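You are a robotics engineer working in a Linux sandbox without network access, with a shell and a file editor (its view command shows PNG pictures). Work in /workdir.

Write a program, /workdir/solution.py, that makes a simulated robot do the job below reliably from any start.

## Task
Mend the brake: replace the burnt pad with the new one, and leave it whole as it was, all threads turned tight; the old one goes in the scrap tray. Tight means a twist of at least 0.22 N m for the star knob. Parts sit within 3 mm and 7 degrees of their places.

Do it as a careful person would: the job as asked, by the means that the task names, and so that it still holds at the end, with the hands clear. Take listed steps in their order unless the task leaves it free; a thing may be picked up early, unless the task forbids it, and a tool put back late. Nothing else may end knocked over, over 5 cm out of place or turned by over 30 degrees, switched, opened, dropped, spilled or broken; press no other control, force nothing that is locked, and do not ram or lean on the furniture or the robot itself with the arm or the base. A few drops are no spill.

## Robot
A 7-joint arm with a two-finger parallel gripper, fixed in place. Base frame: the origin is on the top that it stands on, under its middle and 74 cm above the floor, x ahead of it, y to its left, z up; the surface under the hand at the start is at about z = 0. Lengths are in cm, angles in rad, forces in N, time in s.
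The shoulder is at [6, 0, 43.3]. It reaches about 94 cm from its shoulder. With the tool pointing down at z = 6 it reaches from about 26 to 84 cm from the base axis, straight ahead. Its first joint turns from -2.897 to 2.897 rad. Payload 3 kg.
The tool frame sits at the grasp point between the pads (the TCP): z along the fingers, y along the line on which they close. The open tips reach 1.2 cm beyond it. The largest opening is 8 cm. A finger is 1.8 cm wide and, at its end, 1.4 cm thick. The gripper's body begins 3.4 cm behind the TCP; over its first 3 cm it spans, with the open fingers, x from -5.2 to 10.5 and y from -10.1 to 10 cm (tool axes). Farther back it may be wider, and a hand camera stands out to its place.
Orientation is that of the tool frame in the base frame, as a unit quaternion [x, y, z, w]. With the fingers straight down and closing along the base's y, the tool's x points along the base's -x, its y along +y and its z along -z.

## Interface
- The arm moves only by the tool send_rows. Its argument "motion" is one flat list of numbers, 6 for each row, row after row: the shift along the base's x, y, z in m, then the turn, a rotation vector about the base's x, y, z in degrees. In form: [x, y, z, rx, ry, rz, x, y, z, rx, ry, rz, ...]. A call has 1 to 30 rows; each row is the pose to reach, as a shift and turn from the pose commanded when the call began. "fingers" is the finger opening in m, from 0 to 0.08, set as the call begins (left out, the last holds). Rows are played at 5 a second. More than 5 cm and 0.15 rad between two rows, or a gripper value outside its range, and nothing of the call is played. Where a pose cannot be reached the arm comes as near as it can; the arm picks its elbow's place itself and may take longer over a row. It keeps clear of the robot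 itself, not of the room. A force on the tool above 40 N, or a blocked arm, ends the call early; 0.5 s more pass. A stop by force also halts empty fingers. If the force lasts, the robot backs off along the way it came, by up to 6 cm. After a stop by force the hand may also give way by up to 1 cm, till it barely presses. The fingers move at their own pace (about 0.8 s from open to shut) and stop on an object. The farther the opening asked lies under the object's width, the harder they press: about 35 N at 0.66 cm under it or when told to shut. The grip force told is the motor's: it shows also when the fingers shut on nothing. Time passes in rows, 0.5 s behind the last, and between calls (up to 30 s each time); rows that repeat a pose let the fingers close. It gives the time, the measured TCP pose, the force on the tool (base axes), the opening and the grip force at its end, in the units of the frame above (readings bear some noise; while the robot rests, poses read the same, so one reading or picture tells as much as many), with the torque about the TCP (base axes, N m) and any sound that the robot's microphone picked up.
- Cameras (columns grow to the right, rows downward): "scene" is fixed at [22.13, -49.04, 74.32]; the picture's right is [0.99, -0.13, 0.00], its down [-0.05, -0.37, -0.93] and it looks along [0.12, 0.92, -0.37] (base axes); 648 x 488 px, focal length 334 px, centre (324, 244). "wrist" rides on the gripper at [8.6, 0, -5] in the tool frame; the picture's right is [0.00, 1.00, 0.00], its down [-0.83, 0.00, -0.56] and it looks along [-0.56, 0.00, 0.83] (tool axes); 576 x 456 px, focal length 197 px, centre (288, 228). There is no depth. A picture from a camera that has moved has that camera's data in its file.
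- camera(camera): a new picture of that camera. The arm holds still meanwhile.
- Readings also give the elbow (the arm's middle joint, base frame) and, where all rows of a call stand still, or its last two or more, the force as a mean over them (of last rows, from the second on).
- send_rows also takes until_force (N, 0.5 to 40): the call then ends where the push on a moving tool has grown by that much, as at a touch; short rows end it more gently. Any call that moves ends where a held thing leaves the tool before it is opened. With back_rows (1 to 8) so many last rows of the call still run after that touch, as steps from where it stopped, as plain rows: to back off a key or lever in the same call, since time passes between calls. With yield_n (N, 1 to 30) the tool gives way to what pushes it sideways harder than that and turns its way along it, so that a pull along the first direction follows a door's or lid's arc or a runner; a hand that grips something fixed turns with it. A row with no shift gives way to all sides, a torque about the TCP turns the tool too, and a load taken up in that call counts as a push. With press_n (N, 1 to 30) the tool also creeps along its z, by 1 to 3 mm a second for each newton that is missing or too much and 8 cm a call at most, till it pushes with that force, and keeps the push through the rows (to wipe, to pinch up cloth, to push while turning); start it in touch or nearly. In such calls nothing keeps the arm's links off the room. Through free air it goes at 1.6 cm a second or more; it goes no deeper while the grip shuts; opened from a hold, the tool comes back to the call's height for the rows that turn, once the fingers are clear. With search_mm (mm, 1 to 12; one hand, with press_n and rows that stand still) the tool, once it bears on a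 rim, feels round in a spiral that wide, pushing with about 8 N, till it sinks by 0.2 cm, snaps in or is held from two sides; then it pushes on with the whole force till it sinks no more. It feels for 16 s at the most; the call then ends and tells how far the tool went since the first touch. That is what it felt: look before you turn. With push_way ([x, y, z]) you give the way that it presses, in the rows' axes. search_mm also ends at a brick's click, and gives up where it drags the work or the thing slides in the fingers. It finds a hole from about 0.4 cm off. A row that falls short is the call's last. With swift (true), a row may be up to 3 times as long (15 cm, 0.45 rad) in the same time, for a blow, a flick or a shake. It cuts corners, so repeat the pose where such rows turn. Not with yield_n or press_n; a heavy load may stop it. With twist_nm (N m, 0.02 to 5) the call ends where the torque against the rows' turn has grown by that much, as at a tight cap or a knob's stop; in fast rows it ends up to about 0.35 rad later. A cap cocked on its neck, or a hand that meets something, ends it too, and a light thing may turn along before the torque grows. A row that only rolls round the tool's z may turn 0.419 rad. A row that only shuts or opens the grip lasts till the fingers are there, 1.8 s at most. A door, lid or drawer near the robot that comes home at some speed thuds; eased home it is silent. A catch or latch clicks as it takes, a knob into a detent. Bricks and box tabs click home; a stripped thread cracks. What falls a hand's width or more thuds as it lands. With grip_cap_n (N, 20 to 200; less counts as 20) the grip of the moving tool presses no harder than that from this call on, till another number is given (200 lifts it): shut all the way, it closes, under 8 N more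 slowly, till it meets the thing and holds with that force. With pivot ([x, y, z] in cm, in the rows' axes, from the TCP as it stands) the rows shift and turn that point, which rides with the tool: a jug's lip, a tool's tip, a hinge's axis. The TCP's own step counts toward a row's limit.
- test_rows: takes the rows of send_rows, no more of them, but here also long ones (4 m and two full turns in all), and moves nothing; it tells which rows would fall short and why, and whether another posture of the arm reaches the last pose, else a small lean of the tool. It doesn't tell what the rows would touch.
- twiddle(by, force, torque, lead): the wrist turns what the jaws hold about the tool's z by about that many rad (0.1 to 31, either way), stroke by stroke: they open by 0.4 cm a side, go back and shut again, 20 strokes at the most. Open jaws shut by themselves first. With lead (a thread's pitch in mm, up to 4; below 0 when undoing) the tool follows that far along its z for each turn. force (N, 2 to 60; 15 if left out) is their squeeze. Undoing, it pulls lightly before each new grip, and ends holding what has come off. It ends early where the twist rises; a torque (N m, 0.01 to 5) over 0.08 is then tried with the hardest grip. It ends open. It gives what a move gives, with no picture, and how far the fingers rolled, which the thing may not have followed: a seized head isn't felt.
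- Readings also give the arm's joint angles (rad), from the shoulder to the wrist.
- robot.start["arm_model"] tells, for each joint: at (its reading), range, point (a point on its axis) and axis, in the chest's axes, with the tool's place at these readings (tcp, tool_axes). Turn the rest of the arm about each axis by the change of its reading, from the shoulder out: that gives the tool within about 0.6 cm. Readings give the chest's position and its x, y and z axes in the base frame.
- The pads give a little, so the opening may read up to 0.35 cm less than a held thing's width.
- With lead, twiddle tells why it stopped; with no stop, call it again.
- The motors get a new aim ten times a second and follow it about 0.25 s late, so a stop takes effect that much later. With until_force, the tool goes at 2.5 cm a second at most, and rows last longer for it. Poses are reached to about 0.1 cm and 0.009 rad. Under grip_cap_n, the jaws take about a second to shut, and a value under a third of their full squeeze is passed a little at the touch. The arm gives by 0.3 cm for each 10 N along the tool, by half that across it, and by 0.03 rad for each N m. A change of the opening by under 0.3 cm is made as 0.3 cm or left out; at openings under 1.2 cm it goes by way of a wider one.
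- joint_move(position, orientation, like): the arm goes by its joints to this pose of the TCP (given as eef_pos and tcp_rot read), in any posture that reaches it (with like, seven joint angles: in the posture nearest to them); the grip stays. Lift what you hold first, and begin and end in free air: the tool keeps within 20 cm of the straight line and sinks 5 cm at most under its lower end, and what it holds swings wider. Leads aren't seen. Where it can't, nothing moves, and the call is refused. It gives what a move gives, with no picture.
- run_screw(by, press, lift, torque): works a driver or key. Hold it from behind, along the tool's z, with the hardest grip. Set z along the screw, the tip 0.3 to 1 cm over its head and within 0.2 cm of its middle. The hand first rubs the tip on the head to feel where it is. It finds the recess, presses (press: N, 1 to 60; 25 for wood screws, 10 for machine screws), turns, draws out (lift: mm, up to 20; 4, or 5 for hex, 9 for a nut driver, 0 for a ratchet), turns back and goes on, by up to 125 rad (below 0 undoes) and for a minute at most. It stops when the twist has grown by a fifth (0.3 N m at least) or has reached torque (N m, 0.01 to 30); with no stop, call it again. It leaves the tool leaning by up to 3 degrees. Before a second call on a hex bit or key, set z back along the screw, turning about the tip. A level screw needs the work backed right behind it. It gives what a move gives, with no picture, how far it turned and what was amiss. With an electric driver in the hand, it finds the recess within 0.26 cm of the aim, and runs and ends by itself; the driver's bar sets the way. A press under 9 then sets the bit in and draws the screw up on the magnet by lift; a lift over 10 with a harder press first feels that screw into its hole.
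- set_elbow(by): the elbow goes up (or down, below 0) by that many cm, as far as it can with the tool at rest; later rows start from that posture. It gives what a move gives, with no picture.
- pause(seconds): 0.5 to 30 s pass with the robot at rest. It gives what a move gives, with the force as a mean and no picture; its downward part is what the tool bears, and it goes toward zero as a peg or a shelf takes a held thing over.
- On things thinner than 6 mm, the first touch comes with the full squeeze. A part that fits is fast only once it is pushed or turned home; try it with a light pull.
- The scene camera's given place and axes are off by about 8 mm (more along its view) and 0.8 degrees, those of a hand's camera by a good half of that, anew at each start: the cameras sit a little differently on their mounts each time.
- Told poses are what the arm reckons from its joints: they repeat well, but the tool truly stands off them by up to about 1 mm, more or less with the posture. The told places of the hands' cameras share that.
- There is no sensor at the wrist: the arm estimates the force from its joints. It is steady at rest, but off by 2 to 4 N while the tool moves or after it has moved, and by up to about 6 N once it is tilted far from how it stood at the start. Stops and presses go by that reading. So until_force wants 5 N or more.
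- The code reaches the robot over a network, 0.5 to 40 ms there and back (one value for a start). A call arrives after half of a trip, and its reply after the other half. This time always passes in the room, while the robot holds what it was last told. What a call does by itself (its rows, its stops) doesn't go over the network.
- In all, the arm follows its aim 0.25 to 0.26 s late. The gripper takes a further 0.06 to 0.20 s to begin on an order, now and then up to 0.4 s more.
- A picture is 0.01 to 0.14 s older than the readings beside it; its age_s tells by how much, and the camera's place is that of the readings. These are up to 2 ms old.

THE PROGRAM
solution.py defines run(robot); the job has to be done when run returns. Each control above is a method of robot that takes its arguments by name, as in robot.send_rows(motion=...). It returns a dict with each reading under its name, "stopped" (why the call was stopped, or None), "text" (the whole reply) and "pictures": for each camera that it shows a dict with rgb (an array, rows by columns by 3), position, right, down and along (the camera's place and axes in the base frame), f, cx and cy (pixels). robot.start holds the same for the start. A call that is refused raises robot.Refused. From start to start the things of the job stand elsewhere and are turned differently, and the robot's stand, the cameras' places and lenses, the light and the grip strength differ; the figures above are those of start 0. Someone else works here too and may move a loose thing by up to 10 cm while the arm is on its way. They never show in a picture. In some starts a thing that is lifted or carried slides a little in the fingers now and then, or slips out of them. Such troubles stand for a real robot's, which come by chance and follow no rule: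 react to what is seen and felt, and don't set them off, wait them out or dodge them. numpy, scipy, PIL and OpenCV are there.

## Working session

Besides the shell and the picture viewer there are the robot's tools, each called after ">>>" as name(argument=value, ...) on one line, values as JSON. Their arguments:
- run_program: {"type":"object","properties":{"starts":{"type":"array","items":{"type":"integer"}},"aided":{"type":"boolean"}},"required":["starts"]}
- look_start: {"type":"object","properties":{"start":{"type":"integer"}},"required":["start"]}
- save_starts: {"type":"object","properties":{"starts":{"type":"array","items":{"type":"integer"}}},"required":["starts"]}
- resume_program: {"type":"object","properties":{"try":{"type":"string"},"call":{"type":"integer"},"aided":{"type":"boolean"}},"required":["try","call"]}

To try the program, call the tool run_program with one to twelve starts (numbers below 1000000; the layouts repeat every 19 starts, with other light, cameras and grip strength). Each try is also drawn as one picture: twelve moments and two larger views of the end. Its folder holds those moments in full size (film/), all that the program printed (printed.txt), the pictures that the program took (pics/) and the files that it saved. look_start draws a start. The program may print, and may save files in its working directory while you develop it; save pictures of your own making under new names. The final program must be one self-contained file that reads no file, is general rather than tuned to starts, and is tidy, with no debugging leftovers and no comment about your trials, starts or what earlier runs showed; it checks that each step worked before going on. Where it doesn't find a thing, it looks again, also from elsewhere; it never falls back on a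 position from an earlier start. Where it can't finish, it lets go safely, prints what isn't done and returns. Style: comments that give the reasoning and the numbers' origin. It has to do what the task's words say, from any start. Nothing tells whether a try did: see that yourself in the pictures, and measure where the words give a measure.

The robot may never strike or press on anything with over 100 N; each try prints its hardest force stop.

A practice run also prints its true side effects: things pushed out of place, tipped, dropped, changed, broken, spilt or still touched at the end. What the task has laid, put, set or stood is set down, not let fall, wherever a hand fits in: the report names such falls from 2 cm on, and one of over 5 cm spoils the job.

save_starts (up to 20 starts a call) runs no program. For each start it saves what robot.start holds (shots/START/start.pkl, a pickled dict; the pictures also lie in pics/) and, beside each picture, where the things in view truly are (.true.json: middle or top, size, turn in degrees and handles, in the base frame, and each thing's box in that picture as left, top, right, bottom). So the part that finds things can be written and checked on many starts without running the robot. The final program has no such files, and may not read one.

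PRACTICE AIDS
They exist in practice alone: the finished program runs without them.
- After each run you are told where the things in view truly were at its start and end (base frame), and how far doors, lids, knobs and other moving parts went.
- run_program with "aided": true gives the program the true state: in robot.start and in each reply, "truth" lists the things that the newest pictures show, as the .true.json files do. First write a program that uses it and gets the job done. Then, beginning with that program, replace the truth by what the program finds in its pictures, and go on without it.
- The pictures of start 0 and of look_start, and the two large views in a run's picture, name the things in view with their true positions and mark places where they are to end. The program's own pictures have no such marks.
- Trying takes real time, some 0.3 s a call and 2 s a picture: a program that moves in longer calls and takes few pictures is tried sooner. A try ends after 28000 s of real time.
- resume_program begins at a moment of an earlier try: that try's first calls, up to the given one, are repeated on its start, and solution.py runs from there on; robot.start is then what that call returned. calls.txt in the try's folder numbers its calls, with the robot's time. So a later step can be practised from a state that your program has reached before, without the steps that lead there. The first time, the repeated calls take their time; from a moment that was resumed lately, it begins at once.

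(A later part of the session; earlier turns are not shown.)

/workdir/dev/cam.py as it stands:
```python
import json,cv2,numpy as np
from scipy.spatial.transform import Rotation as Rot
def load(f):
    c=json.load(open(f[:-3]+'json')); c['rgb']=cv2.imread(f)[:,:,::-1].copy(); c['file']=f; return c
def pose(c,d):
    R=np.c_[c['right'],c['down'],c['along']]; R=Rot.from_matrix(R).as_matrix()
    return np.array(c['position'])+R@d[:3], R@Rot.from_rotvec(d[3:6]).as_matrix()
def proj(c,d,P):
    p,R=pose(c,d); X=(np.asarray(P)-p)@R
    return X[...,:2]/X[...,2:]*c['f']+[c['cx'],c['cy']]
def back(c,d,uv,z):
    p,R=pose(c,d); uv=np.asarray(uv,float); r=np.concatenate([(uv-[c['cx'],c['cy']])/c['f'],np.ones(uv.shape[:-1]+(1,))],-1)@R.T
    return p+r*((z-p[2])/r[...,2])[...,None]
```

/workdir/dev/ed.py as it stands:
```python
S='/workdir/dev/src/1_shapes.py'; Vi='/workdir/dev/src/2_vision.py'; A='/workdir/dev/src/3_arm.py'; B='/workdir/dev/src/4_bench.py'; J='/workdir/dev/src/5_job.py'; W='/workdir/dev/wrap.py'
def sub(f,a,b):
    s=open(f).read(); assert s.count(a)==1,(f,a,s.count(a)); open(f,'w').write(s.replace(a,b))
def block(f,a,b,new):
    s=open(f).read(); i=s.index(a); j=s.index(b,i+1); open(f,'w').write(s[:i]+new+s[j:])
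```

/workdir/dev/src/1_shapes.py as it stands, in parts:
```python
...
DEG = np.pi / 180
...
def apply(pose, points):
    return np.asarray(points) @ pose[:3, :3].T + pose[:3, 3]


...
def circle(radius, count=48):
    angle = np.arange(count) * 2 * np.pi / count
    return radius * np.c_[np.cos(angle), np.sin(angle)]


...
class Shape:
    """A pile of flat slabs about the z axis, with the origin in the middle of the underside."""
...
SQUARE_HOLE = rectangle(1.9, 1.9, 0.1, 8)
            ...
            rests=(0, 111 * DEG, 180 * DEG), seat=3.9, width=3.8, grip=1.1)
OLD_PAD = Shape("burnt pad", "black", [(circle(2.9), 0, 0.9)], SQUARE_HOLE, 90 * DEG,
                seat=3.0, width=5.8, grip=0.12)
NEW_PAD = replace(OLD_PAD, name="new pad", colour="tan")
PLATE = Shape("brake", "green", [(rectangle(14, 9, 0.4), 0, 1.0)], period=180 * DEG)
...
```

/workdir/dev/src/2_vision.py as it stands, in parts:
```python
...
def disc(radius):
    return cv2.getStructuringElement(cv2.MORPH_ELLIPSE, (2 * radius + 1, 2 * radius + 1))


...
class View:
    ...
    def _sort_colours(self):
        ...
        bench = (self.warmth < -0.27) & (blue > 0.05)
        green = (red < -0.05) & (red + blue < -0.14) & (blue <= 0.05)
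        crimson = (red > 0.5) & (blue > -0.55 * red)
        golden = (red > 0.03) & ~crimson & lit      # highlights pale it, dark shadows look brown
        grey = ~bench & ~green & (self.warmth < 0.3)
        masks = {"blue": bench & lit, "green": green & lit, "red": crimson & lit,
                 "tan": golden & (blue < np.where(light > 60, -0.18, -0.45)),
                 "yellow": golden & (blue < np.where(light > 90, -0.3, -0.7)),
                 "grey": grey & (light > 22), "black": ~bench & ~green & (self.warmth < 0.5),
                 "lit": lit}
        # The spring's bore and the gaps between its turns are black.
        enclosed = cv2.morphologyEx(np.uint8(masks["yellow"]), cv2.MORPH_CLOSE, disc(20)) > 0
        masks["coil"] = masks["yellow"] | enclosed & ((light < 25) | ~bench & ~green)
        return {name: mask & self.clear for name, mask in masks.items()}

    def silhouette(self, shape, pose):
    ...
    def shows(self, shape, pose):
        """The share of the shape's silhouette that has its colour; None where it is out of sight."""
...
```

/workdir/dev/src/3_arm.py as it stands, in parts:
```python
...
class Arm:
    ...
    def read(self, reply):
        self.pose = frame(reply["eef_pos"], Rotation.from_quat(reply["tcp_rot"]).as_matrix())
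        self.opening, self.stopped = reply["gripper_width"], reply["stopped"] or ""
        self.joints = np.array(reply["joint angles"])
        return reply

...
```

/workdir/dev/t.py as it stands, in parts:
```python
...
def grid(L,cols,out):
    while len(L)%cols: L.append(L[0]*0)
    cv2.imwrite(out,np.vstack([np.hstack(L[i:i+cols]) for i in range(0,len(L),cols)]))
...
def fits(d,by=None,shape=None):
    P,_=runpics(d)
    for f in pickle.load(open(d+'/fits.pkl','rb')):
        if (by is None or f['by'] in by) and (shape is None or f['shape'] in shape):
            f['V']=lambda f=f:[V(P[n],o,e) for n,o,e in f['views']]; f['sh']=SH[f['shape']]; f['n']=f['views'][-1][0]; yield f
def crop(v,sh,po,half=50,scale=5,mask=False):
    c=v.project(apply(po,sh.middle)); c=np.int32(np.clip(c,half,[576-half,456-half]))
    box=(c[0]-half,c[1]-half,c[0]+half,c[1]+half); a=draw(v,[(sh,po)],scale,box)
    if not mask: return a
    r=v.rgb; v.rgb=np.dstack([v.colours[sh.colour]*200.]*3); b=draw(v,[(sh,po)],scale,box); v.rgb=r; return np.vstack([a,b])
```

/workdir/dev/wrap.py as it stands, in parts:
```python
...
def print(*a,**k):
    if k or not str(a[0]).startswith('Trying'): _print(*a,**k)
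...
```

```bash
cd /workdir; sed -n 361,710p dev/src/5_job.py; cat dev/wrap.py; cat dev/lg.sh; cat dev/t.py; cat dev/t4.py
```

```text
        cost = (2 * self.bench.crowding(spots, hold.shape.radius) + ((reach - 50) / 16) ** 2
                + 0.025 * sum(np.hypot(*(spots - end)[:, :2].T) for end in (brake, self.arm.pose[:3, 3])))
        level = hold.level_pitch
        toppled = not -25 * DEG < level < SLANT + 4 * DEG
        pitches = np.array([-35, -28, -20, 45, 52, 58]) * DEG if toppled else [level]
        pitches = sorted(pitches, key=lambda pitch: abs(wrap(pitch - level)))[:3]
        options, dislike = [], []
        for k in np.argsort(cost)[:20 if toppled else 60]:
            for change in np.arange(-150, 181, 30) * DEG:
                for pitch in pitches:
                    stance = hold.stance(spots[k], 0, self.arm.stance[3] + change, pitch)
                    options.append([raised(stance, 5), stance])
                    dislike.append(cost[k] + 0.6 * np.sqrt(abs(change)) + 8 * abs(wrap(pitch - level)))
        return options[self.choose(options, np.array(dislike), self.arm.opening + 1.5, hold=hold)][1]

    def park(self):
        """Stand the held part on the bench."""
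        shape = self.hold.shape
        for _ in range(3):
            stance = self.parking()
            self.travel(raised(stance, 6))
            view = self.arm.look()
            self.watch(view)
            if self.risk(stance[None], self.arm.opening + 1.5, hold=self.hold)[0] < BARRED:
                break
        self.refit_hold(view)
        stance = raised(stance, -self.hold.lowest(hand_poses(stance)))
        if self.lower(stance) > 0.5:
            raise Trouble(f"the {shape.name} landed on something")
        pose = self.let_go()
        self.bench.loose[shape] = upright(pose[:2, 3], 0, yaw_of(pose))
        if tilt_of(pose) > 2 * STANDS:
            self.lose(shape)    # it settles by itself, and has to be looked at anew
        else:
            self.confirm(shape, self.arm.look(), 1.0)

    def fetch(self, shape, pitch):
        """Take a loose part, upright, at this pitch. True if that was done.

        A part that has toppled, or lies where that grip has no room, is instead moved to a better
        place, turned toward upright as far as the hand can turn it.
        """
        pose = self.bench.loose[shape]
        if tilt_of(pose) < STANDS:
            options, dislike = self.grip_options(shape, [pitch])
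            cramped = self.rank(options, dislike, min(2 * shape.radius + 2, 8), shape).min()
            if cramped < 6:
                self.pick(shape, options, dislike)
                return True
            options, dislike = self.grip_options(shape, np.array([0, -20, 25, 48]) * DEG)
        else:
            options, dislike = self.grip_options(shape, np.array([-28, -20, -10, 0, 15, 30, 40, 50]) * DEG)
            for k, (_, grip) in enumerate(options):
                level = Hold(shape, np.linalg.inv(hand_poses(grip)) @ pose).level_pitch
                left = 0 if -25 * DEG < level < 52 * DEG else abs(wrap(level - np.array([-25, 52]) * DEG)).min()
                dislike[k] += 8 * left
        self.pick(shape, options, dislike)
        self.park()
        return False

    # ----- work at the spindle -----

    def beside_spindle(self, stance, shift):
        return stance + np.r_[shift * heading(stance[3]), 0, 0]

    def choose_work_yaw(self):
        """One yaw for all slanted grips: parts that are carried without turning keep their own."""
        yaws = bearing(self.bench.plate[:3, 3]) + np.arange(-120, 200, 10) * DEG
        grips = [grip_stance(OLD_PAD, self.bench.seat(OLD_PAD), yaw, SLANT) for yaw in yaws]
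        options = [[self.beside_spindle(at_height(grip, 18), 11), at_height(grip, 18), grip] for grip in grips]
        cost = self.rank(options, 0.2 * abs(twist(np.array(grips)) - 60 * DEG), 8, OLD_PAD)
        self.work_yaw = yaws[np.argmin(cost)]

    def unscrew(self):
        """Turn the knob off its thread and lift it."""
        seat, yaw = self.bench.seat(KNOB), bearing(self.bench.plate[:3, 3]) + MID_TWIST
        self.arm.set_jaws(KNOB.width + 2)
        views = [self.look_from(seat[:3, 3] + 13 * UP, yaw, 0)]
        self.refit_plate(views[0])
        views.append(self.look_from(seat[:3, 3] + 11 * UP - 8.6 * heading(yaw), yaw, 0))
        pose = fit(views, KNOB, views[0].spin(KNOB, self.bench.seat(KNOB)), ON_SPINDLE)[0]
        pose, support = fit(views, KNOB, views[0].spin(KNOB, pose), ON_SPINDLE)
        if support < 0.5:
            raise Trouble("the knob does not show on the spindle")
        pose[:2, 3] = self.bench.plate[:2, 3]
        yaw = min(grip_yaws(KNOB, pose, yaw), key=lambda other: abs(wrap(other - yaw)))
        grip = grip_stance(KNOB, pose, yaw, 0)
        self.arm.go(raised(grip, 3))
        if not self.arm.feel(grip, 0.4):
            raise Trouble("the hand met the knob")
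        for _ in range(8):      # six turns free it, and a call makes about two
            self.arm.twiddle(by=-20, force=25, lead=-THREAD_PITCH)
            if "come off" in self.arm.stopped:
                break
        else:
            raise Trouble("the knob does not come off")
        self.bench.stack.remove(KNOB)
        self.tight = False
        self.hold = Hold(KNOB, np.linalg.inv(self.arm.pose)
                         @ upright(self.arm.stance, self.arm.stance[2] - 1.2 - KNOB.grip, self.arm.stance[3]))
        self.arm.set_jaws(0)
        self.arm.go(raised(self.arm.stance, 2.5), 0.6)
        self.arm.unwind()
        self.hold.pose = np.linalg.inv(self.arm.pose) @ self.arm.look().spin(KNOB, self.arm.pose @ self.hold.pose)

    def slide_off(self, shape):
        """Lift the top part up and off the spindle."""
        opening = min(shape.width + 2.2, 8)
        yaws = self.work_yaw + np.arange(24) * 15 * DEG
        grips = np.array([grip_stance(shape, self.bench.seat(shape), yaw, SLANT) for yaw in yaws])
        options = [[at_height(grip, 16), grip] for grip in grips]
        hover, grip = options[self.choose(options, np.sqrt(abs(wrap(yaws - self.work_yaw))), opening, shape)]
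        self.arm.set_jaws(8)
        self.travel(hover)
        view = self.arm.look()
        self.refit_plate(view)
        self.watch(view)
        self.arm.set_jaws(opening)
        grip = grip_stance(shape, self.bench.seat(shape), grip[3], SLANT)
        self.arm.go(at_height(grip, 15))
        if self.lower(grip, beyond=0) > 0.3:
            raise Trouble(f"the hand met something on its way to the {shape.name}")
        self.close_on(shape, self.bench.seat(shape))
        self.bench.stack.remove(shape)
        self.lift_clear()

    def lift_clear(self):
        """Raise the held part straight up till it is clear of the spindle's tip."""
        rise = SPINDLE_TOP + 1.2 - self.hold.lowest(self.arm.pose)
        if rise > 0:
            self.arm.go(raised(self.arm.stance, rise), 0.8)

    def take_off(self, shape):
        if shape is KNOB:
            self.unscrew()
        else:
            self.slide_off(shape)
        self.park()

    def over_spindle(self, z, yaw):
        """The stance that has the held part upright on the spindle's axis, its underside at z."""
        level = self.hold.level_pitch
        usual = 0 if self.hold.shape is KNOB else SLANT
        if abs(level - usual) > 7 * DEG:
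            raise Trouble(f"the {self.hold.shape.name} has tilted in the jaws")
        # A tilt of up to 2.5 degrees is within the measurement's error, and within the parts' play.
        return self.hold.stance(self.bench.plate[:3, 3], z, yaw, level if abs(level - usual) > 2.5 * DEG else usual)

    def squared(self, yaw):
        """The hand's yaw next to this one at which a held pad's square hole lines up with the drive."""
        if self.hold.shape is not NEW_PAD:
            return yaw
        pad = hand_poses([0, 0, 0, yaw, SLANT]) @ self.hold.pose
        return yaw + wrap(yaw_of(self.bench.plate) - yaw_of(pad), NEW_PAD.period)

    def thread(self):
        """Bring the held part down the spindle: the knob to its thread, the others to their seats."""
        shape = self.hold.shape
        seat = THREAD_START if shape is KNOB else shape.seat
        liked = bearing(self.bench.plate[:3, 3]) + MID_TWIST if shape is KNOB else self.work_yaw
        yaws = np.array([self.squared(liked + k * 15 * DEG) for k in range(0, 24, 6 if shape is NEW_PAD else 1)])
        # Held off to the side, the part shows against bare bench, and the whole plate shows beyond it.
        options = [[self.beside_spindle(self.over_spindle(SPINDLE_TOP + 1.5, yaw), 11),
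                    self.over_spindle(SPINDLE_TOP + 1.5, yaw), self.over_spindle(seat, yaw)] for yaw in yaws]
        self.bench.stack.append(shape)
        try:
            cost = 0.5 * np.sqrt(abs(wrap(yaws - liked)))
            aside = options[self.choose(options, cost, shape.width + 1.5, shape)][0]
        finally:
            self.bench.stack.remove(shape)
        for attempt in range(4):
            self.travel(aside)
            view = self.arm.look()
            self.refit_plate(view)
            self.refit_hold(view)
            self.arm.go(self.over_spindle(SPINDLE_TOP + 1.2, self.squared(aside[3])), 2.0)
            if self.has_slid(self.arm.look()):
                continue
            yaw = self.squared(aside[3])
            # The last millimetres go as slowly as the descent, so the tracking error stays the same.
            self.arm.go(self.over_spindle(SPINDLE_TOP + 0.7, yaw), 0.3)
            self.arm.go(self.over_spindle(SPINDLE_TOP + 0.3, yaw), 0.15)
            goal = self.over_spindle(seat, yaw)
            entered = shape is KNOB or self.arm.feel(self.over_spindle(SPINDLE_TOP - 0.7, yaw), 0.12)
            # On the spindle a part may rub a little; a pad meets its drive 0.9 cm above its seat.
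            if entered and self.lower(goal, slow=1.3, force=15) < (0.17 if shape is KNOB else 0.3):
                return
            self.lift_clear()
        raise Trouble(f"the {shape.name} does not go down the spindle")

    def put_on(self, shape):
        if not self.fetch(shape, 0 if shape is KNOB else SLANT):
            return
        self.thread()
        if shape is KNOB:
            self.hold = None
            self.bench.stack.append(KNOB)
            self.tighten()
            return
        self.bench.stack.append(shape)
        pose = self.let_go()
        self.arm.go(at_height(self.arm.stance, 16))
        view = self.arm.look()
        if (view.shows(shape, upright(self.bench.plate[:2, 3], shape.seat, yaw_of(pose))) or 0) < 0.4:
            self.bench.stack.remove(shape)
            self.lost[shape] = pose[:3, 3]
            raise Trouble(f"the {shape.name} does not show on its seat")

    def tighten(self):
        """Screw the knob down till the torque is reached twice running, the second time at once."""
        reached = False
        for _ in range(9):
            rolled = self.arm.twiddle(by=20, force=20, lead=THREAD_PITCH, torque=TIGHT)
            again, reached = reached, "torque asked for" in self.arm.stopped
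            if again and reached and abs(rolled) < 0.5:
                break
        else:
            raise Trouble("the knob does not come tight")
        self.arm.set_jaws(KNOB.width + 2)
        self.arm.go(raised(self.arm.stance, 4), 1.5)
        self.arm.unwind()
        # On a whole stack with every part seated, the knob ends at the height where it began.
        views = [self.arm.look(), self.look_from(self.bench.seat(KNOB)[:3, 3] + 13 * UP, self.arm.stance[3], 0)]
        pose, support = fit(views, KNOB, views[1].spin(KNOB, self.bench.seat(KNOB)), ON_SPINDLE)
        if support < 0.5 or abs(pose[2, 3] - KNOB.seat) > 0.3:
            raise Trouble("the knob is not down on the spring")
        self.tight = True

    # ----- the scrap tray -----

    def tray_options(self, hold, short):
        """Ways to bring a held pad this far short of the tray's floor, as (hover, let go)."""
        tray = self.bench.tray
        spots = apply(tray, [[x, y, 0] for x in np.linspace(-3, 3, 11) for y in np.linspace(-1.5, 1.5, 5)])
        stances = np.array([hold.stance((0, 0), TRAY_FLOOR + short, yaw_of(tray) + yaw, hold.level_pitch)
                            for yaw in np.arange(0, 360, 10) * DEG])
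        stances = (stances[:, None] + np.pad(spots, ((0, 0), (0, 2)))).reshape(-1, 5)
        return np.stack([raised(stances, 7), stances], 1)

    def tray_plan(self, holds):
        """The best of these holds for the tray, and how far short of its floor the pad is let go.

        That is zero wherever the hand fits in; it does not where the tray is under the robot's stand.
        """
        for short in (0.0, 0.8, 1.5):
            costs = [self.rank(self.tray_options(hold, short), 0.0, TRAY_OPENING, hold=hold).min() for hold in holds]
            if min(costs) < 7:
                break
        return holds[int(np.argmin(costs))], short

    def scrap(self):
        """Lay the burnt pad in the tray, taking it from the bench at the pitch that suits the tray.

        At the spindle's slant the hand would land on the tray's rim before the pad is down.
        """
        grips = [grip_stance(OLD_PAD, np.eye(4), 0, pitch * DEG) for pitch in (-20, 20, 30, 40)]
        best, _ = self.tray_plan([Hold(OLD_PAD, np.linalg.inv(hand_poses(grip))) for grip in grips])
        if not self.fetch(OLD_PAD, best.level_pitch):
            return
        for _ in range(3):
            _, short = self.tray_plan([self.hold])
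            options = self.tray_options(self.hold, short)
            _, stance = options[self.choose(options, 0.0, TRAY_OPENING, hold=self.hold)]
            self.travel(raised(stance, 13))
            view = self.arm.look()
            self.refit_hold(view)
            believed = self.bench.tray
            self.bench.tray, support = fit([view], TRAY, believed, RESTING)
            if support < 0.4:
                self.bench.tray = believed
                self.find_tray(list(self.overviews([believed[:3, 3]], 40)))
            elif gap(self.bench.tray[:3, 3], believed[:3, 3]) < 0.5:
                break
        else:
            raise Trouble("the scrap tray does not show clearly")
        spot = apply(self.bench.tray @ np.linalg.inv(believed), (hand_poses(stance) @ self.hold.pose)[:3, 3])
        stance = self.hold.stance(spot, TRAY_FLOOR + short, stance[3], stance[4])
        self.arm.go(raised(stance, 4))
        if self.lower(stance) > 0.4:
            raise Trouble("the burnt pad does not reach the tray's floor")
        pose = self.let_go(TRAY_OPENING - self.arm.opening)
        self.bench.loose[OLD_PAD] = upright(pose[:2, 3], TRAY_FLOOR, yaw_of(pose))
        self.confirm(OLD_PAD, self.arm.look(), 1.5, 0.3)
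        self.scrapped = True

    # ----- the whole job -----

    def step(self):
        """Do the next thing that is not done yet."""
        stack = self.bench.stack
        if self.bench.room is None:
            self.survey()
            self.choose_work_yaw()
        elif self.hold:
            self.park()
        elif self.lost:
            self.search(next(iter(self.lost)))
        elif OLD_PAD in stack:
            self.take_off(stack[-1])
        elif not self.scrapped:
            self.scrap()
        elif KNOB in stack:
            self.take_off(KNOB)
        else:
            self.put_on(BUILD_ORDER[len(stack)])

    def recover(self):
        """After a trouble: note what has left the jaws, and get the hand up into free air."""
        self.arm.read(self.arm.robot.pause(seconds=1.5))
        if self.hold and self.arm.opening < 1.6:
            self.lost[self.hold.shape], self.hold = (self.arm.pose @ self.hold.pose)[:3, 3], None
        if self.hold and gap(self.arm.stance, self.bench.plate[:3, 3]) < 3:
            self.lift_clear()
            return
        if not self.hold:
            self.arm.set_jaws(8 if self.arm.opening < 1.6 else self.arm.opening)
        self.arm.go(at_height(self.arm.stance, max(self.arm.stance[2], 16)), 1.5)

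    def undone(self):
        if OLD_PAD in self.bench.stack:
            return ["the burnt pad is still on the brake"]
        return ([f"the {part.name} is not on the brake" for part in BUILD_ORDER if part not in self.bench.stack]
                + ["the burnt pad is not in the scrap tray"] * (not self.scrapped)
                + ["the knob is not tight"] * (not self.tight))


def run(robot):
    job = Job(robot)
    troubles = 0
    for _ in range(100):    # an untroubled job takes twelve steps
        if not job.undone() or troubles >= 25:
            break
        try:
            job.step()
        except (Trouble, robot.Refused) as trouble:
            troubles += 1
            print("Trying again:", trouble)
            try:
                job.recover()
            except (Trouble, robot.Refused) as further:
                print("While backing off:", further)
    print("Not done: " + "; ".join(job.undone()) if job.undone() else "The brake is mended.")

# ---- development logging ----
import time as _time
_LOG=open('log.txt','w')
def _log(*a): print(*a,file=_LOG,flush=True)
np.set_printoptions(precision=2,suppress=True,linewidth=200)
_N=[0]; _TR={}
def _f(p,sh=None): return '%s y%.1f t%.1f'%(apply(p,sh.middle) if sh else p[:3,3],yaw_of(p)/DEG,tilt_of(p)/DEG)
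def _st(s): return '%s tw%.0f yaw%.0f p%.0f'%(s[:3],twist(s)/DEG,wrap(s[3])/DEG,s[4]/DEG)
_NAMES={'star knob':'star knob','spring':'yellow spring','thrust ring':'brass thrust ring','hub':'brake hub','burnt pad':'burnt pad','new pad':'new pad','scrap tray':'scrap tray','brake':'-'}
class _R:
    def __init__(s,r): s._r=r; s.start=r.start; s.Refused=r.Refused
    def __getattr__(s,n):
        def f(**k):
            _N[0]+=1
            r=getattr(s._r,n)(**k)
            if n=='camera':
                _TR.clear()
                for t in r.get('truth',[]):
                    if 'centre' in t:_TR[t['name']]=t
                _log('   #%d pic'%_N[0])
            elif n=='test_rows':
                if 'would fall short' in r:_log('   #%d test'%_N[0],r['would fall short'][:150])
            elif n!='send_rows' or r['stopped'] or 'until_force' in k or 'fingers' in k:
                _log('   #%d %s t%.0f'%(_N[0],n,r['time']),r['eef_pos'],'F',r['contact_force'],'w',r['gripper_width'],r['gripper_force'],r.get('fingers rolled',''),(r['stopped'] or '')[:70], np.array(r['joint angles']) if ('fingers' in k and not k['fingers']) or n in('twiddle','set_elbow') else '')
            return r
        return f
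def _trace(cls,name,show=None):
    g=getattr(cls,name)
    def f(self,*a,**k):
        if not show:_log(name,*[x.name for x in a if isinstance(x,Shape)])
        r=g(self,*a,**k)
        if show:
            try:_log('  ',name,show(self,r,*a))
            except Exception as e:_log('LOGERR',name,e)
        return r
    setattr(cls,name,f)
for _n in 'survey search inspect pick park unscrew slide_off thread tighten scrap recover'.split(): _trace(Job,_n)
def _tt(sh):
    t=_TR.get(_NAMES[sh.name]); return ' TRUE %s y%s t%s'%(t['centre'],t['yaw'],t['tilt']) if t else ''
_trace(Job,'refit_hold',lambda s,r,v:'%s %s in-tool %s lp %.1f'%(s.hold.shape.name,_f(s.arm.pose@s.hold.pose,s.hold.shape),s.hold.pose[:3,3],s.hold.level_pitch/DEG)+' s%.2f'%_S[0]+_tt(s.hold.shape))
_trace(Job,'refit_plate',lambda s,r,v:_f(s.bench.plate)+' s%.2f'%_S[0])
_trace(Job,'confirm',lambda s,r,sh,*a:sh.name+' '+_f(r,sh)+' s%.2f'%_S[0]+_tt(sh))
_trace(Job,'inspect',lambda s,r,sh,*a:(_f(s.bench.loose[sh],sh) if r else 'none')+_tt(sh))
_trace(Job,'lower',lambda s,r,*a:'%.2f'%r)
_trace(Job,'survey',lambda s,r:'%s plate %s tray %s %s'%(s.arm.mount_error*[1,1,1,57,57,57],_f(s.bench.plate),_f(s.bench.tray),[_f(p) for p in s.bench.loose.values()]))
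_C=[None]; _S=[0]
_rank=Job.rank
def _rk(self,*a,**k): _C[0]=_rank(self,*a,**k); return _C[0]
Job.rank=_rk
_trace(Job,'choose',lambda s,r,o,*a,**k:'%s cost %.2f (best %.2f) via z%.0f'%(_st(np.array(o[r][-1])),_C[0][r],_C[0].min(),_Z[0]))
_fit=fit
def fit(*a,**k):
    r=_fit(*a,**k); _S[0]=r[1]
    import sys as _sys,pickle as _pk
    _FITS.append(dict(by=_sys._getframe(1).f_code.co_name,views=[(v.n,v.opening,v.error) for v in a[0]],shape=a[1].name,args=a[2:],kw=k,pose=r[0],support=r[1],truth=a[0][-1].truth.get(_NAMES[a[1].name])))
    _pk.dump(_FITS,open('fits.pkl','wb'))
    return r
_FITS=[]
_look=Arm.look
def _lk(self):
    v=_look(self); v.n=_N[0]; v.opening=self.opening; v.error=self.mount_error; v.truth=dict(_TR); return v
Arm.look=_lk
_route=Job.route
def _rt(self,g): r=_route(self,g); _Z[0]=r[1][0][2]; return r
_Z=[0]; Job.route=_rt
_trace(Job,'has_slid',lambda s,r,v:'%s s%.2f'%(r,_S[0])+_tt(s.hold.shape))
_ti=Trouble.__init__
def _tinit(self,*a): _ti(self,*a); _log('TROUBLE',*a,'(last support %.2f)'%_S[0])
Trouble.__init__=_tinit
_run=run; _print=print
def print(*a,**k):
    if k or not str(a[0]).startswith('Trying'): _print(*a,**k)
def run(robot):
    t=_time.process_time(); _run(_R(robot)); _log('END cpu %.0f'%(_time.process_time()-t))
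#!/bin/bash
# short log
grep -v ' pic$' $1/log.txt | grep -v -e refit_plate -e ' pause ' -e set_elbow | awk '!/send_rows/ || /stopped/' | sed 's/stopped in row/r/; s/the force on the tool changed by as much as was.*/TOUCH/; s/; the commanded pose.*//' | cut -c1-${2:-150}
import sys,glob,json,pickle,time,os
sys.path.insert(0,'/workdir/dev')
exec(''.join(open(f).read() for f in sorted(glob.glob('/workdir/dev/src/*.py'))))
from cam import load
np.set_printoptions(precision=2,suppress=True,linewidth=160)
_s=pickle.load(open('/workdir/shots/0/start.pkl','rb'))
MOUNT=np.linalg.inv(frame(_s['eef_pos'],Rotation.from_quat(_s['tcp_rot']).as_matrix()))@camera_pose(_s['pictures']['wrist'])
def V(f,opening=8,err=np.zeros(6)):
    c=load(f); v=View(c,camera_pose(c)@np.linalg.inv(MOUNT),opening,err); v.hand=camera_pose(c)@np.linalg.inv(MOUNT); v.file=f; return v
def truth(s):
    T={}
    for n in ('wrist','scene'):
        for t in json.load(open(f'/workdir/shots/{s}/pics/000_{n}.true.json'))['things']:
            if 'centre' in t:T[t['name']]=t
    return T
def draw(v,items,scale=2,crop=None):
    im=v.rgb[:,:,::-1].astype('u1').copy(); im=(255*(im/255.)**0.7).astype('u1')
    e=cv2.morphologyEx(np.uint8(v.clear),cv2.MORPH_GRADIENT,np.ones((2,2)))>0; im[e]=(255,0,255)
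    im=cv2.resize(im,None,fx=scale,fy=scale,interpolation=cv2.INTER_CUBIC)
    for sh,po in items:
        P,n=v._outline(sh,po)
        for u in v.project(apply(po,P)): cv2.circle(im,tuple(np.int32(((u+.5)*scale-.5)*16)),14,(0,255,0),-1,shift=4)
    if crop: im=im[int(crop[1]*scale):int(crop[3]*scale),int(crop[0]*scale):int(crop[2]*scale)]
    return np.ascontiguousarray(im)
def grid(L,cols,out):
    while len(L)%cols: L.append(L[0]*0)
    cv2.imwrite(out,np.vstack([np.hstack(L[i:i+cols]) for i in range(0,len(L),cols)]))
import re
def runpics(d):
    log=open(d+'/log.txt').read()
    ns=[int(x) for x in re.findall(r'#(\d+) pic',log)]; fs=sorted(glob.glob(d+'/pics/*wrist.png'),key=lambda f:int(os.path.basename(f).split('_')[0]))[1:]
    m=re.search(r'survey \[([^\]]*)\]',log); err=np.array(m.group(1).split(),float)/[1,1,1,57,57,57] if m else np.zeros(6)
    return dict(zip(ns,fs)),err
SH={s.name:s for s in (KNOB,SPRING,RING,HUB,OLD_PAD,NEW_PAD,PLATE,TRAY)}
def fits(d,by=None,shape=None):
    P,_=runpics(d)
    for f in pickle.load(open(d+'/fits.pkl','rb')):
        if (by is None or f['by'] in by) and (shape is None or f['shape'] in shape):
            f['V']=lambda f=f:[V(P[n],o,e) for n,o,e in f['views']]; f['sh']=SH[f['shape']]; f['n']=f['views'][-1][0]; yield f
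def crop(v,sh,po,half=50,scale=5,mask=False):
    c=v.project(apply(po,sh.middle)); c=np.int32(np.clip(c,half,[576-half,456-half]))
    box=(c[0]-half,c[1]-half,c[0]+half,c[1]+half); a=draw(v,[(sh,po)],scale,box)
    if not mask: return a
    r=v.rgb; v.rgb=np.dstack([v.colours[sh.colour]*200.]*3); b=draw(v,[(sh,po)],scale,box); v.rgb=r; return np.vstack([a,b])
exec(open('/workdir/dev/t.py').read())
class Fake:
    def __init__(s,n): s.start=pickle.load(open(f'/workdir/shots/{n}/start.pkl','rb'))
    def test_rows(s,**k): return {}
def st(s): return '(%.0f,%.0f) r%.0f tw%.0f p%.0f'%(s[0],s[1],gap(s,SHOULDER),twist(s)/DEG,s[4]/DEG)
def setup(s):
    d=glob.glob(f'runs/01[89]_start{s}')[0]
    views=[V(f,8,np.load(f'/tmp/cal{s}.npy')) for f in sorted(glob.glob(d+'/pics/*wrist.png'))[2:]]
    j=Job(Fake(s)); j.bench.plate=max((v.scan(PLATE) for v in views[2:3]+views[4:]+views[:1]),key=lambda f:f[0])[1]
    j.find_tray(views); j.bench.map(views)
    j.bench.loose[NEW_PAD]=j.sightings(NEW_PAD,views,j.bench.plate[:3,3])[0][1]; j.bench.map(views)
    j.choose_work_yaw(); return j
if __name__=='__main__':
  L=[]
  for s in range(19):
    t0=time.time(); j=setup(s); out=[]
    rk=j.rank; C=[0]
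    def rank(*a,**k): C[0]=rk(*a,**k); return C[0]
    j.rank=rank; j.choose_work_yaw()
    out.append('W tw%.0f c%.1f'%(twist(np.r_[j.bench.plate[:3,3],j.work_yaw,0])/DEG,C[0].min()))
    im=np.dstack([np.uint8(np.clip(j.bench.room*5+60,0,255))*(j.bench.room>0)]*3).copy()
    for sh in (KNOB,SPRING,RING,HUB,OLD_PAD):
        g=grip_stance(sh,j.bench.seat(sh),j.work_yaw,0 if sh is KNOB else SLANT)
        j.hold=Hold(sh,np.linalg.inv(hand_poses(g))@j.bench.seat(sh)); j.bench.stack.remove(sh); j.arm.pose=hand_poses(at_height(g,18)); j.arm.opening=sh.width
        p=j.parking(); j.bench.loose[sh]=hand_poses(p)@j.hold.pose; out.append(st(p)+' c%.1f'%C[0].min()); j.hold=None
        cv2.line(im,tuple(np.int32(p[:2]+130)),tuple(np.int32(p[:2]+130+8*heading(p[3])[:2])),(255,0,0),1)
    o,dl=j.grip_options(NEW_PAD,[SLANT]); c=rk(o,dl,7.8,NEW_PAD); out.append('\n     pad '+st(o[c.argmin()][1])+' c%.1f'%c.min())
    for pitch in (-20,-10,0,10,20,30):
        h=Hold(OLD_PAD,np.linalg.inv(hand_poses(grip_stance(OLD_PAD,np.eye(4),0,pitch*DEG)))); o=j.tray_options([h]); c=rk(o,0.,6.5,hold=h)
        out.append('p%d tw%.0f c%.1f'%(pitch,twist(o[c.argmin()][1])/DEG,min(c.min(),99)))
    print(s,' | '.join(out),'%.0fs'%(time.time()-t0),flush=True)
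    x,y=np.meshgrid(*[np.arange(-130,131.)]*2)
    for p in j.bench.pillars(): im[j.bench._beside(np.dstack([x,y]),p)<.3]=(0,0,255)
    im=cv2.resize(im[::-1][30:210,105:245],None,fx=2.5,fy=2.5,interpolation=cv2.INTER_NEAREST); cv2.putText(im,str(s),(5,20),0,.7,(0,255,255),2); L.append(im)
  grid(L,5,'/tmp/m.png')
```

```bash
cd /workdir; cat > /tmp/a.py <<'EOF'
exec(open('/workdir/dev/t.py').read())
L=[]
for d in ['runs/021_start7','runs/023_start0','runs/023_start3','runs/023_start11']:
    for f in fits(d,by=['confirm','refit_hold'],shape=['burnt pad']):
        vs=f['V'](); v=vs[-1]
        p,s=fit(vs,f['sh'],*f['args'],**f['kw'])
        t=f['truth']; c=apply(p,f['sh'].middle)
        m=cv2.erode(v.silhouette(f['sh'],p),disc(2))>0; m&=v.clear
        print(d[5:],f['n'],f['by'],'s%.2f'%s,(c-np.array(t['centre'])) if t else None,'shows',v.shows(f['sh'],p),'warm',np.percentile(v.warmth[m],[5,50,95,99]),'light',np.percentile(v.rgb.max(2)[m],[5,50,95]))
EOF
python3 /tmp/a.py
```

```text
Traceback (most recent call last):
  File "/tmp/a.py", line 4, in <module>
    for f in fits(d,by=['confirm','refit_hold'],shape=['burnt pad']):
             ~~~~^^^^^^^^^^^^^^^^^^^^^^^^^^^^^^^^^^^^^^^^^^^^^^^^^^^
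  File "<string>", line 37, in fits
FileNotFoundError: [Errno 2] No such file or directory: 'runs/021_start7/fits.pkl'
```

```bash
cd /workdir; sed -i "s#'runs/021_start7',##" /tmp/a.py; python3 /tmp/a.py; ls runs/*/fits.pkl
```

```text
023_start0 128 refit_hold s0.89 [ 0.14  0.07 -0.09] shows 0.951650444350402 warm [0.03 0.15 0.32 0.4 ] light [13. 28. 82.]
023_start0 133 confirm s0.81 [ 0.07  0.11 -0.05] shows 0.9804241435562806 warm [0.08 0.17 0.29 0.34] light [25. 36. 99.]
023_start0 133 confirm s0.81 [ 0.07  0.11 -0.05] shows 0.9797627355198884 warm [0.07 0.17 0.29 0.34] light [25. 36. 99.]
023_start0 138 confirm s0.70 [-0.06  0.06 -0.05] shows 0.9295318725099602 warm [0.03 0.24 0.45 0.55] light [15. 30. 85.]
023_start0 138 confirm s0.72 [-0.06  0.06 -0.05] shows 0.9328825444527924 warm [0.04 0.24 0.45 0.55] light [15. 31. 85.]
023_start0 142 confirm s0.56 [-0.07  0.07 -0.05] shows 0.8840052875082617 warm [-0.29  0.21  0.47  0.56] light [10. 26. 87.]
023_start0 142 confirm s0.59 [-0.09  0.07 -0.05] shows 0.8834051010268301 warm [-0.3   0.21  0.47  0.56] light [ 9. 26. 87.]
023_start0 148 refit_hold s0.65 [ 0.32  0.08 -0.22] shows 0.9223498444603973 warm [0.04 0.21 0.49 0.6 ] light [11. 26. 91.]
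023_start0 154 confirm s0.42 [ 0.34 -0.03 -0.15] shows 0.8827303053630998 warm [0.1  0.23 0.55 1.28] light [19. 34. 97.]
023_start0 154 confirm s0.42 [ 0.34 -0.03 -0.15] shows 0.8820210310335984 warm [0.1  0.23 0.56 1.37] light [19. 34. 97.]
023_start3 127 refit_hold s0.76 [-0.   -0.02 -0.23] shows 0.897723251150171 warm [-0.15  0.15  0.42  0.56] light [ 3. 14. 69.]
023_start3 132 confirm s0.87 [-0.01  0.02 -0.05] shows 0.9571145265245414 warm [0.   0.15 0.27 0.35] light [14.  29.  75.2]
023_start3 132 confirm s0.89 [ 0.    0.01 -0.05] shows 0.9582193484207908 warm [0.01 0.15 0.27 0.35] light [14. 29. 75.]
023_start3 136 confirm s0.81 [-0.05  0.03 -0.05] shows 0.9607942973523421 warm [0.   0.14 0.22 0.27] light [17. 37. 89.]
023_start3 136 confirm s0.81 [-0.04  0.02 -0.05] shows 0.9635668789808918 warm [0.01 0.14 0.22 0.27] light [17. 37. 89.]
023_start3 140 confirm s0.48 [ 0.07 -0.02 -0.05] shows 0.9445498159098517 warm [-0.09  0.11  0.27  0.41] light [10. 19. 46.]
023_start3 140 confirm s0.46 [ 0.06 -0.02 -0.05] shows 0.944928507596068 warm [-0.1   0.11  0.27  0.41] light [10. 19. 44.]
023_start3 146 refit_hold s0.79 [-0.13  0.17 -0.28] shows 0.9409134847752537 warm [-0.01  0.14  0.28  0.93] light [10. 24. 68.]
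023_start3 152 confirm s0.65 [-0.13  0.17 -0.15] shows 0.9438011861056199 warm [0.08 0.16 0.33 0.65] light [17.  32.5 79. ]
023_start3 152 confirm s0.61 [-0.13  0.19 -0.15] shows 0.9429133858267716 warm [0.08 0.16 0.33 0.6 ] light [17. 33. 79.]
023_start11 125 refit_hold s0.79 [ 0.07  0.01 -0.24] shows 0.9568430070678946 warm [0.03 0.16 0.29 0.36] light [ 21.  37. 116.]
023_start11 130 confirm s0.78 [ 0.06 -0.02 -0.05] shows 0.9855723746452223 warm [0.07 0.16 0.28 0.33] light [ 29.  41. 127.]
023_start11 130 confirm s0.78 [ 0.06 -0.02 -0.05] shows 0.9848628192999054 warm [0.07 0.16 0.28 0.33] light [ 29.  41. 127.]
023_start11 134 confirm s0.74 [ 0.03  0.06 -0.05] shows 0.9592350276799195 warm [0.03 0.2  0.37 0.45] light [ 24.  40. 122.]
023_start11 134 confirm s0.75 [ 0.06  0.05 -0.05] shows 0.9582704876822524 warm [0.03 0.2  0.37 0.45] light [ 24.    40.   121.75]
023_start11 138 confirm s0.43 [ 0.2   0.02 -0.05] shows 0.8528692170818505 warm [-0.27  0.21  0.53  0.65] light [ 15.  31. 109.]
023_start11 138 confirm s0.49 [ 0.26 -0.02 -0.05] shows 0.8401607322245787 warm [-0.42  0.21  0.53  0.65] light [ 15.  32. 109.]
023_start11 145 refit_hold s0.51 [ 0.1  -0.23 -0.3 ] shows 0.7745629897528632 warm [0.07 0.3  0.72 0.86] light [ 6. 16. 71.]
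023_start11 151 confirm s0.40 [ 0.27 -0.28 -0.15] shows 0.6133706151499746 warm [0.14 0.41 1.26 1.78] light [10. 21. 72.]
023_start11 151 confirm s0.37 [ 0.32 -0.24 -0.15] shows 0.6098984771573605 warm [0.14 0.41 1.38 1.82] light [10. 21. 72.]
runs/022_start0/fits.pkl
runs/022_start11/fits.pkl
runs/022_start14/fits.pkl
runs/022_start3/fits.pkl
runs/023_start0/fits.pkl
runs/023_start11/fits.pkl
runs/023_start14/fits.pkl
runs/023_start3/fits.pkl
```

```bash
cd /workdir; cat > /tmp/e.py <<'EOF'
exec(open('/workdir/dev/ed.py').read())
sub(Vi,'"black": ~bench & ~green & (self.warmth < 0.5),','"black": ~bench & ~green & (self.warmth < 0.85),')
sub(S,'''OLD_PAD = Shape("burnt pad", "black", [(circle(2.9), 0, 0.9)], SQUARE_HOLE, 90 * DEG,
                seat=3.0, width=5.8, grip=0.12)
NEW_PAD = replace(OLD_PAD, name="new pad", colour="tan")''','''NEW_PAD = Shape("new pad", "tan", [(circle(2.9), 0, 0.9)], SQUARE_HOLE, 90 * DEG,
                seat=3.0, width=5.8, grip=0.12)
OLD_PAD = replace(NEW_PAD, name="burnt pad", colour="black", slabs=[(circle(2.85), 0, 0.8)])''')
EOF
python3 /tmp/e.py; cat >> /tmp/a.py <<'EOF'
        if s<0.66: L.append(crop(v,f['sh'],p,90,2,True))
grid(L[:12],6,'/tmp/m.png')
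EOF
python3 /tmp/a.py | cut -c1-80
```

```text
023_start0 128 refit_hold s0.91 [0.13 0.07 0.12] shows 0.9583866837387964 warm [
023_start0 133 confirm s0.80 [ 0.1   0.12 -0.1 ] shows 0.9938332511100147 warm [
023_start0 133 confirm s0.78 [ 0.1   0.13 -0.1 ] shows 0.9945852818114693 warm [
023_start0 138 confirm s0.78 [-0.05  0.11 -0.1 ] shows 0.987720234917245 warm [0
023_start0 138 confirm s0.79 [-0.04  0.12 -0.1 ] shows 0.9884687583802628 warm [
023_start0 142 confirm s0.61 [ 0.01  0.19 -0.1 ] shows 0.9675223880597015 warm [
023_start0 142 confirm s0.66 [ 0.    0.19 -0.1 ] shows 0.9684437006932823 warm [
023_start0 148 refit_hold s0.82 [0.12 0.11 0.07] shows 0.9727403156384505 warm [
023_start0 154 confirm s0.62 [ 0.26 -0.01 -0.2 ] shows 0.9788216128156394 warm [
023_start0 154 confirm s0.63 [ 0.26 -0.01 -0.2 ] shows 0.9837000814995925 warm [
023_start3 127 refit_hold s0.72 [ 0.02 -0.01 -0.02] shows 0.9271467813209124 war
023_start3 132 confirm s0.86 [-0.03 -0.   -0.1 ] shows 0.985575662208235 warm [0
023_start3 132 confirm s0.88 [-0.03 -0.02 -0.1 ] shows 0.9848366013071895 warm [
023_start3 136 confirm s0.81 [-0.07  0.02 -0.1 ] shows 0.9804026845637583 warm [
023_start3 136 confirm s0.82 [-0.07  0.02 -0.1 ] shows 0.9801980198019802 warm [
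023_start3 140 confirm s0.56 [-0.02 -0.01 -0.1 ] shows 0.966789667896679 warm [-
023_start3 140 confirm s0.53 [ 0.  -0.  -0.1] shows 0.9689026569760515 warm [-0.
023_start3 146 refit_hold s0.85 [-0.13  0.1   0.02] shows 0.9580249909013708 war
023_start3 152 confirm s0.67 [-0.14  0.2  -0.2 ] shows 0.9854426619132501 warm [
023_start3 152 confirm s0.69 [-0.15  0.2  -0.2 ] shows 0.9834221432800474 warm [
023_start11 125 refit_hold s0.83 [ 0.06  0.01 -0.04] shows 0.9638254088595256 wa
023_start11 130 confirm s0.80 [ 0.08 -0.03 -0.1 ] shows 0.9955089820359282 warm 
023_start11 130 confirm s0.80 [ 0.08 -0.03 -0.1 ] shows 0.9954977488744372 warm 
023_start11 134 confirm s0.81 [ 0.08  0.05 -0.1 ] shows 0.9924812030075187 warm 
023_start11 134 confirm s0.82 [ 0.08  0.05 -0.1 ] shows 0.9906392083444772 warm 
023_start11 138 confirm s0.61 [ 0.1   0.07 -0.1 ] shows 0.9627166943718831 warm 
023_start11 138 confirm s0.60 [ 0.1   0.07 -0.1 ] shows 0.9644850932414776 warm 
023_start11 145 refit_hold s0.78 [ 0.06 -0.08 -0.08] shows 0.9652701882210079 wa
023_start11 151 confirm s0.55 [ 0.04 -0.17 -0.2 ] shows 0.966078697421981 warm [
023_start11 151 confirm s0.56 [ 0.04 -0.17 -0.2 ] shows 0.9635135135135136 warm 
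```

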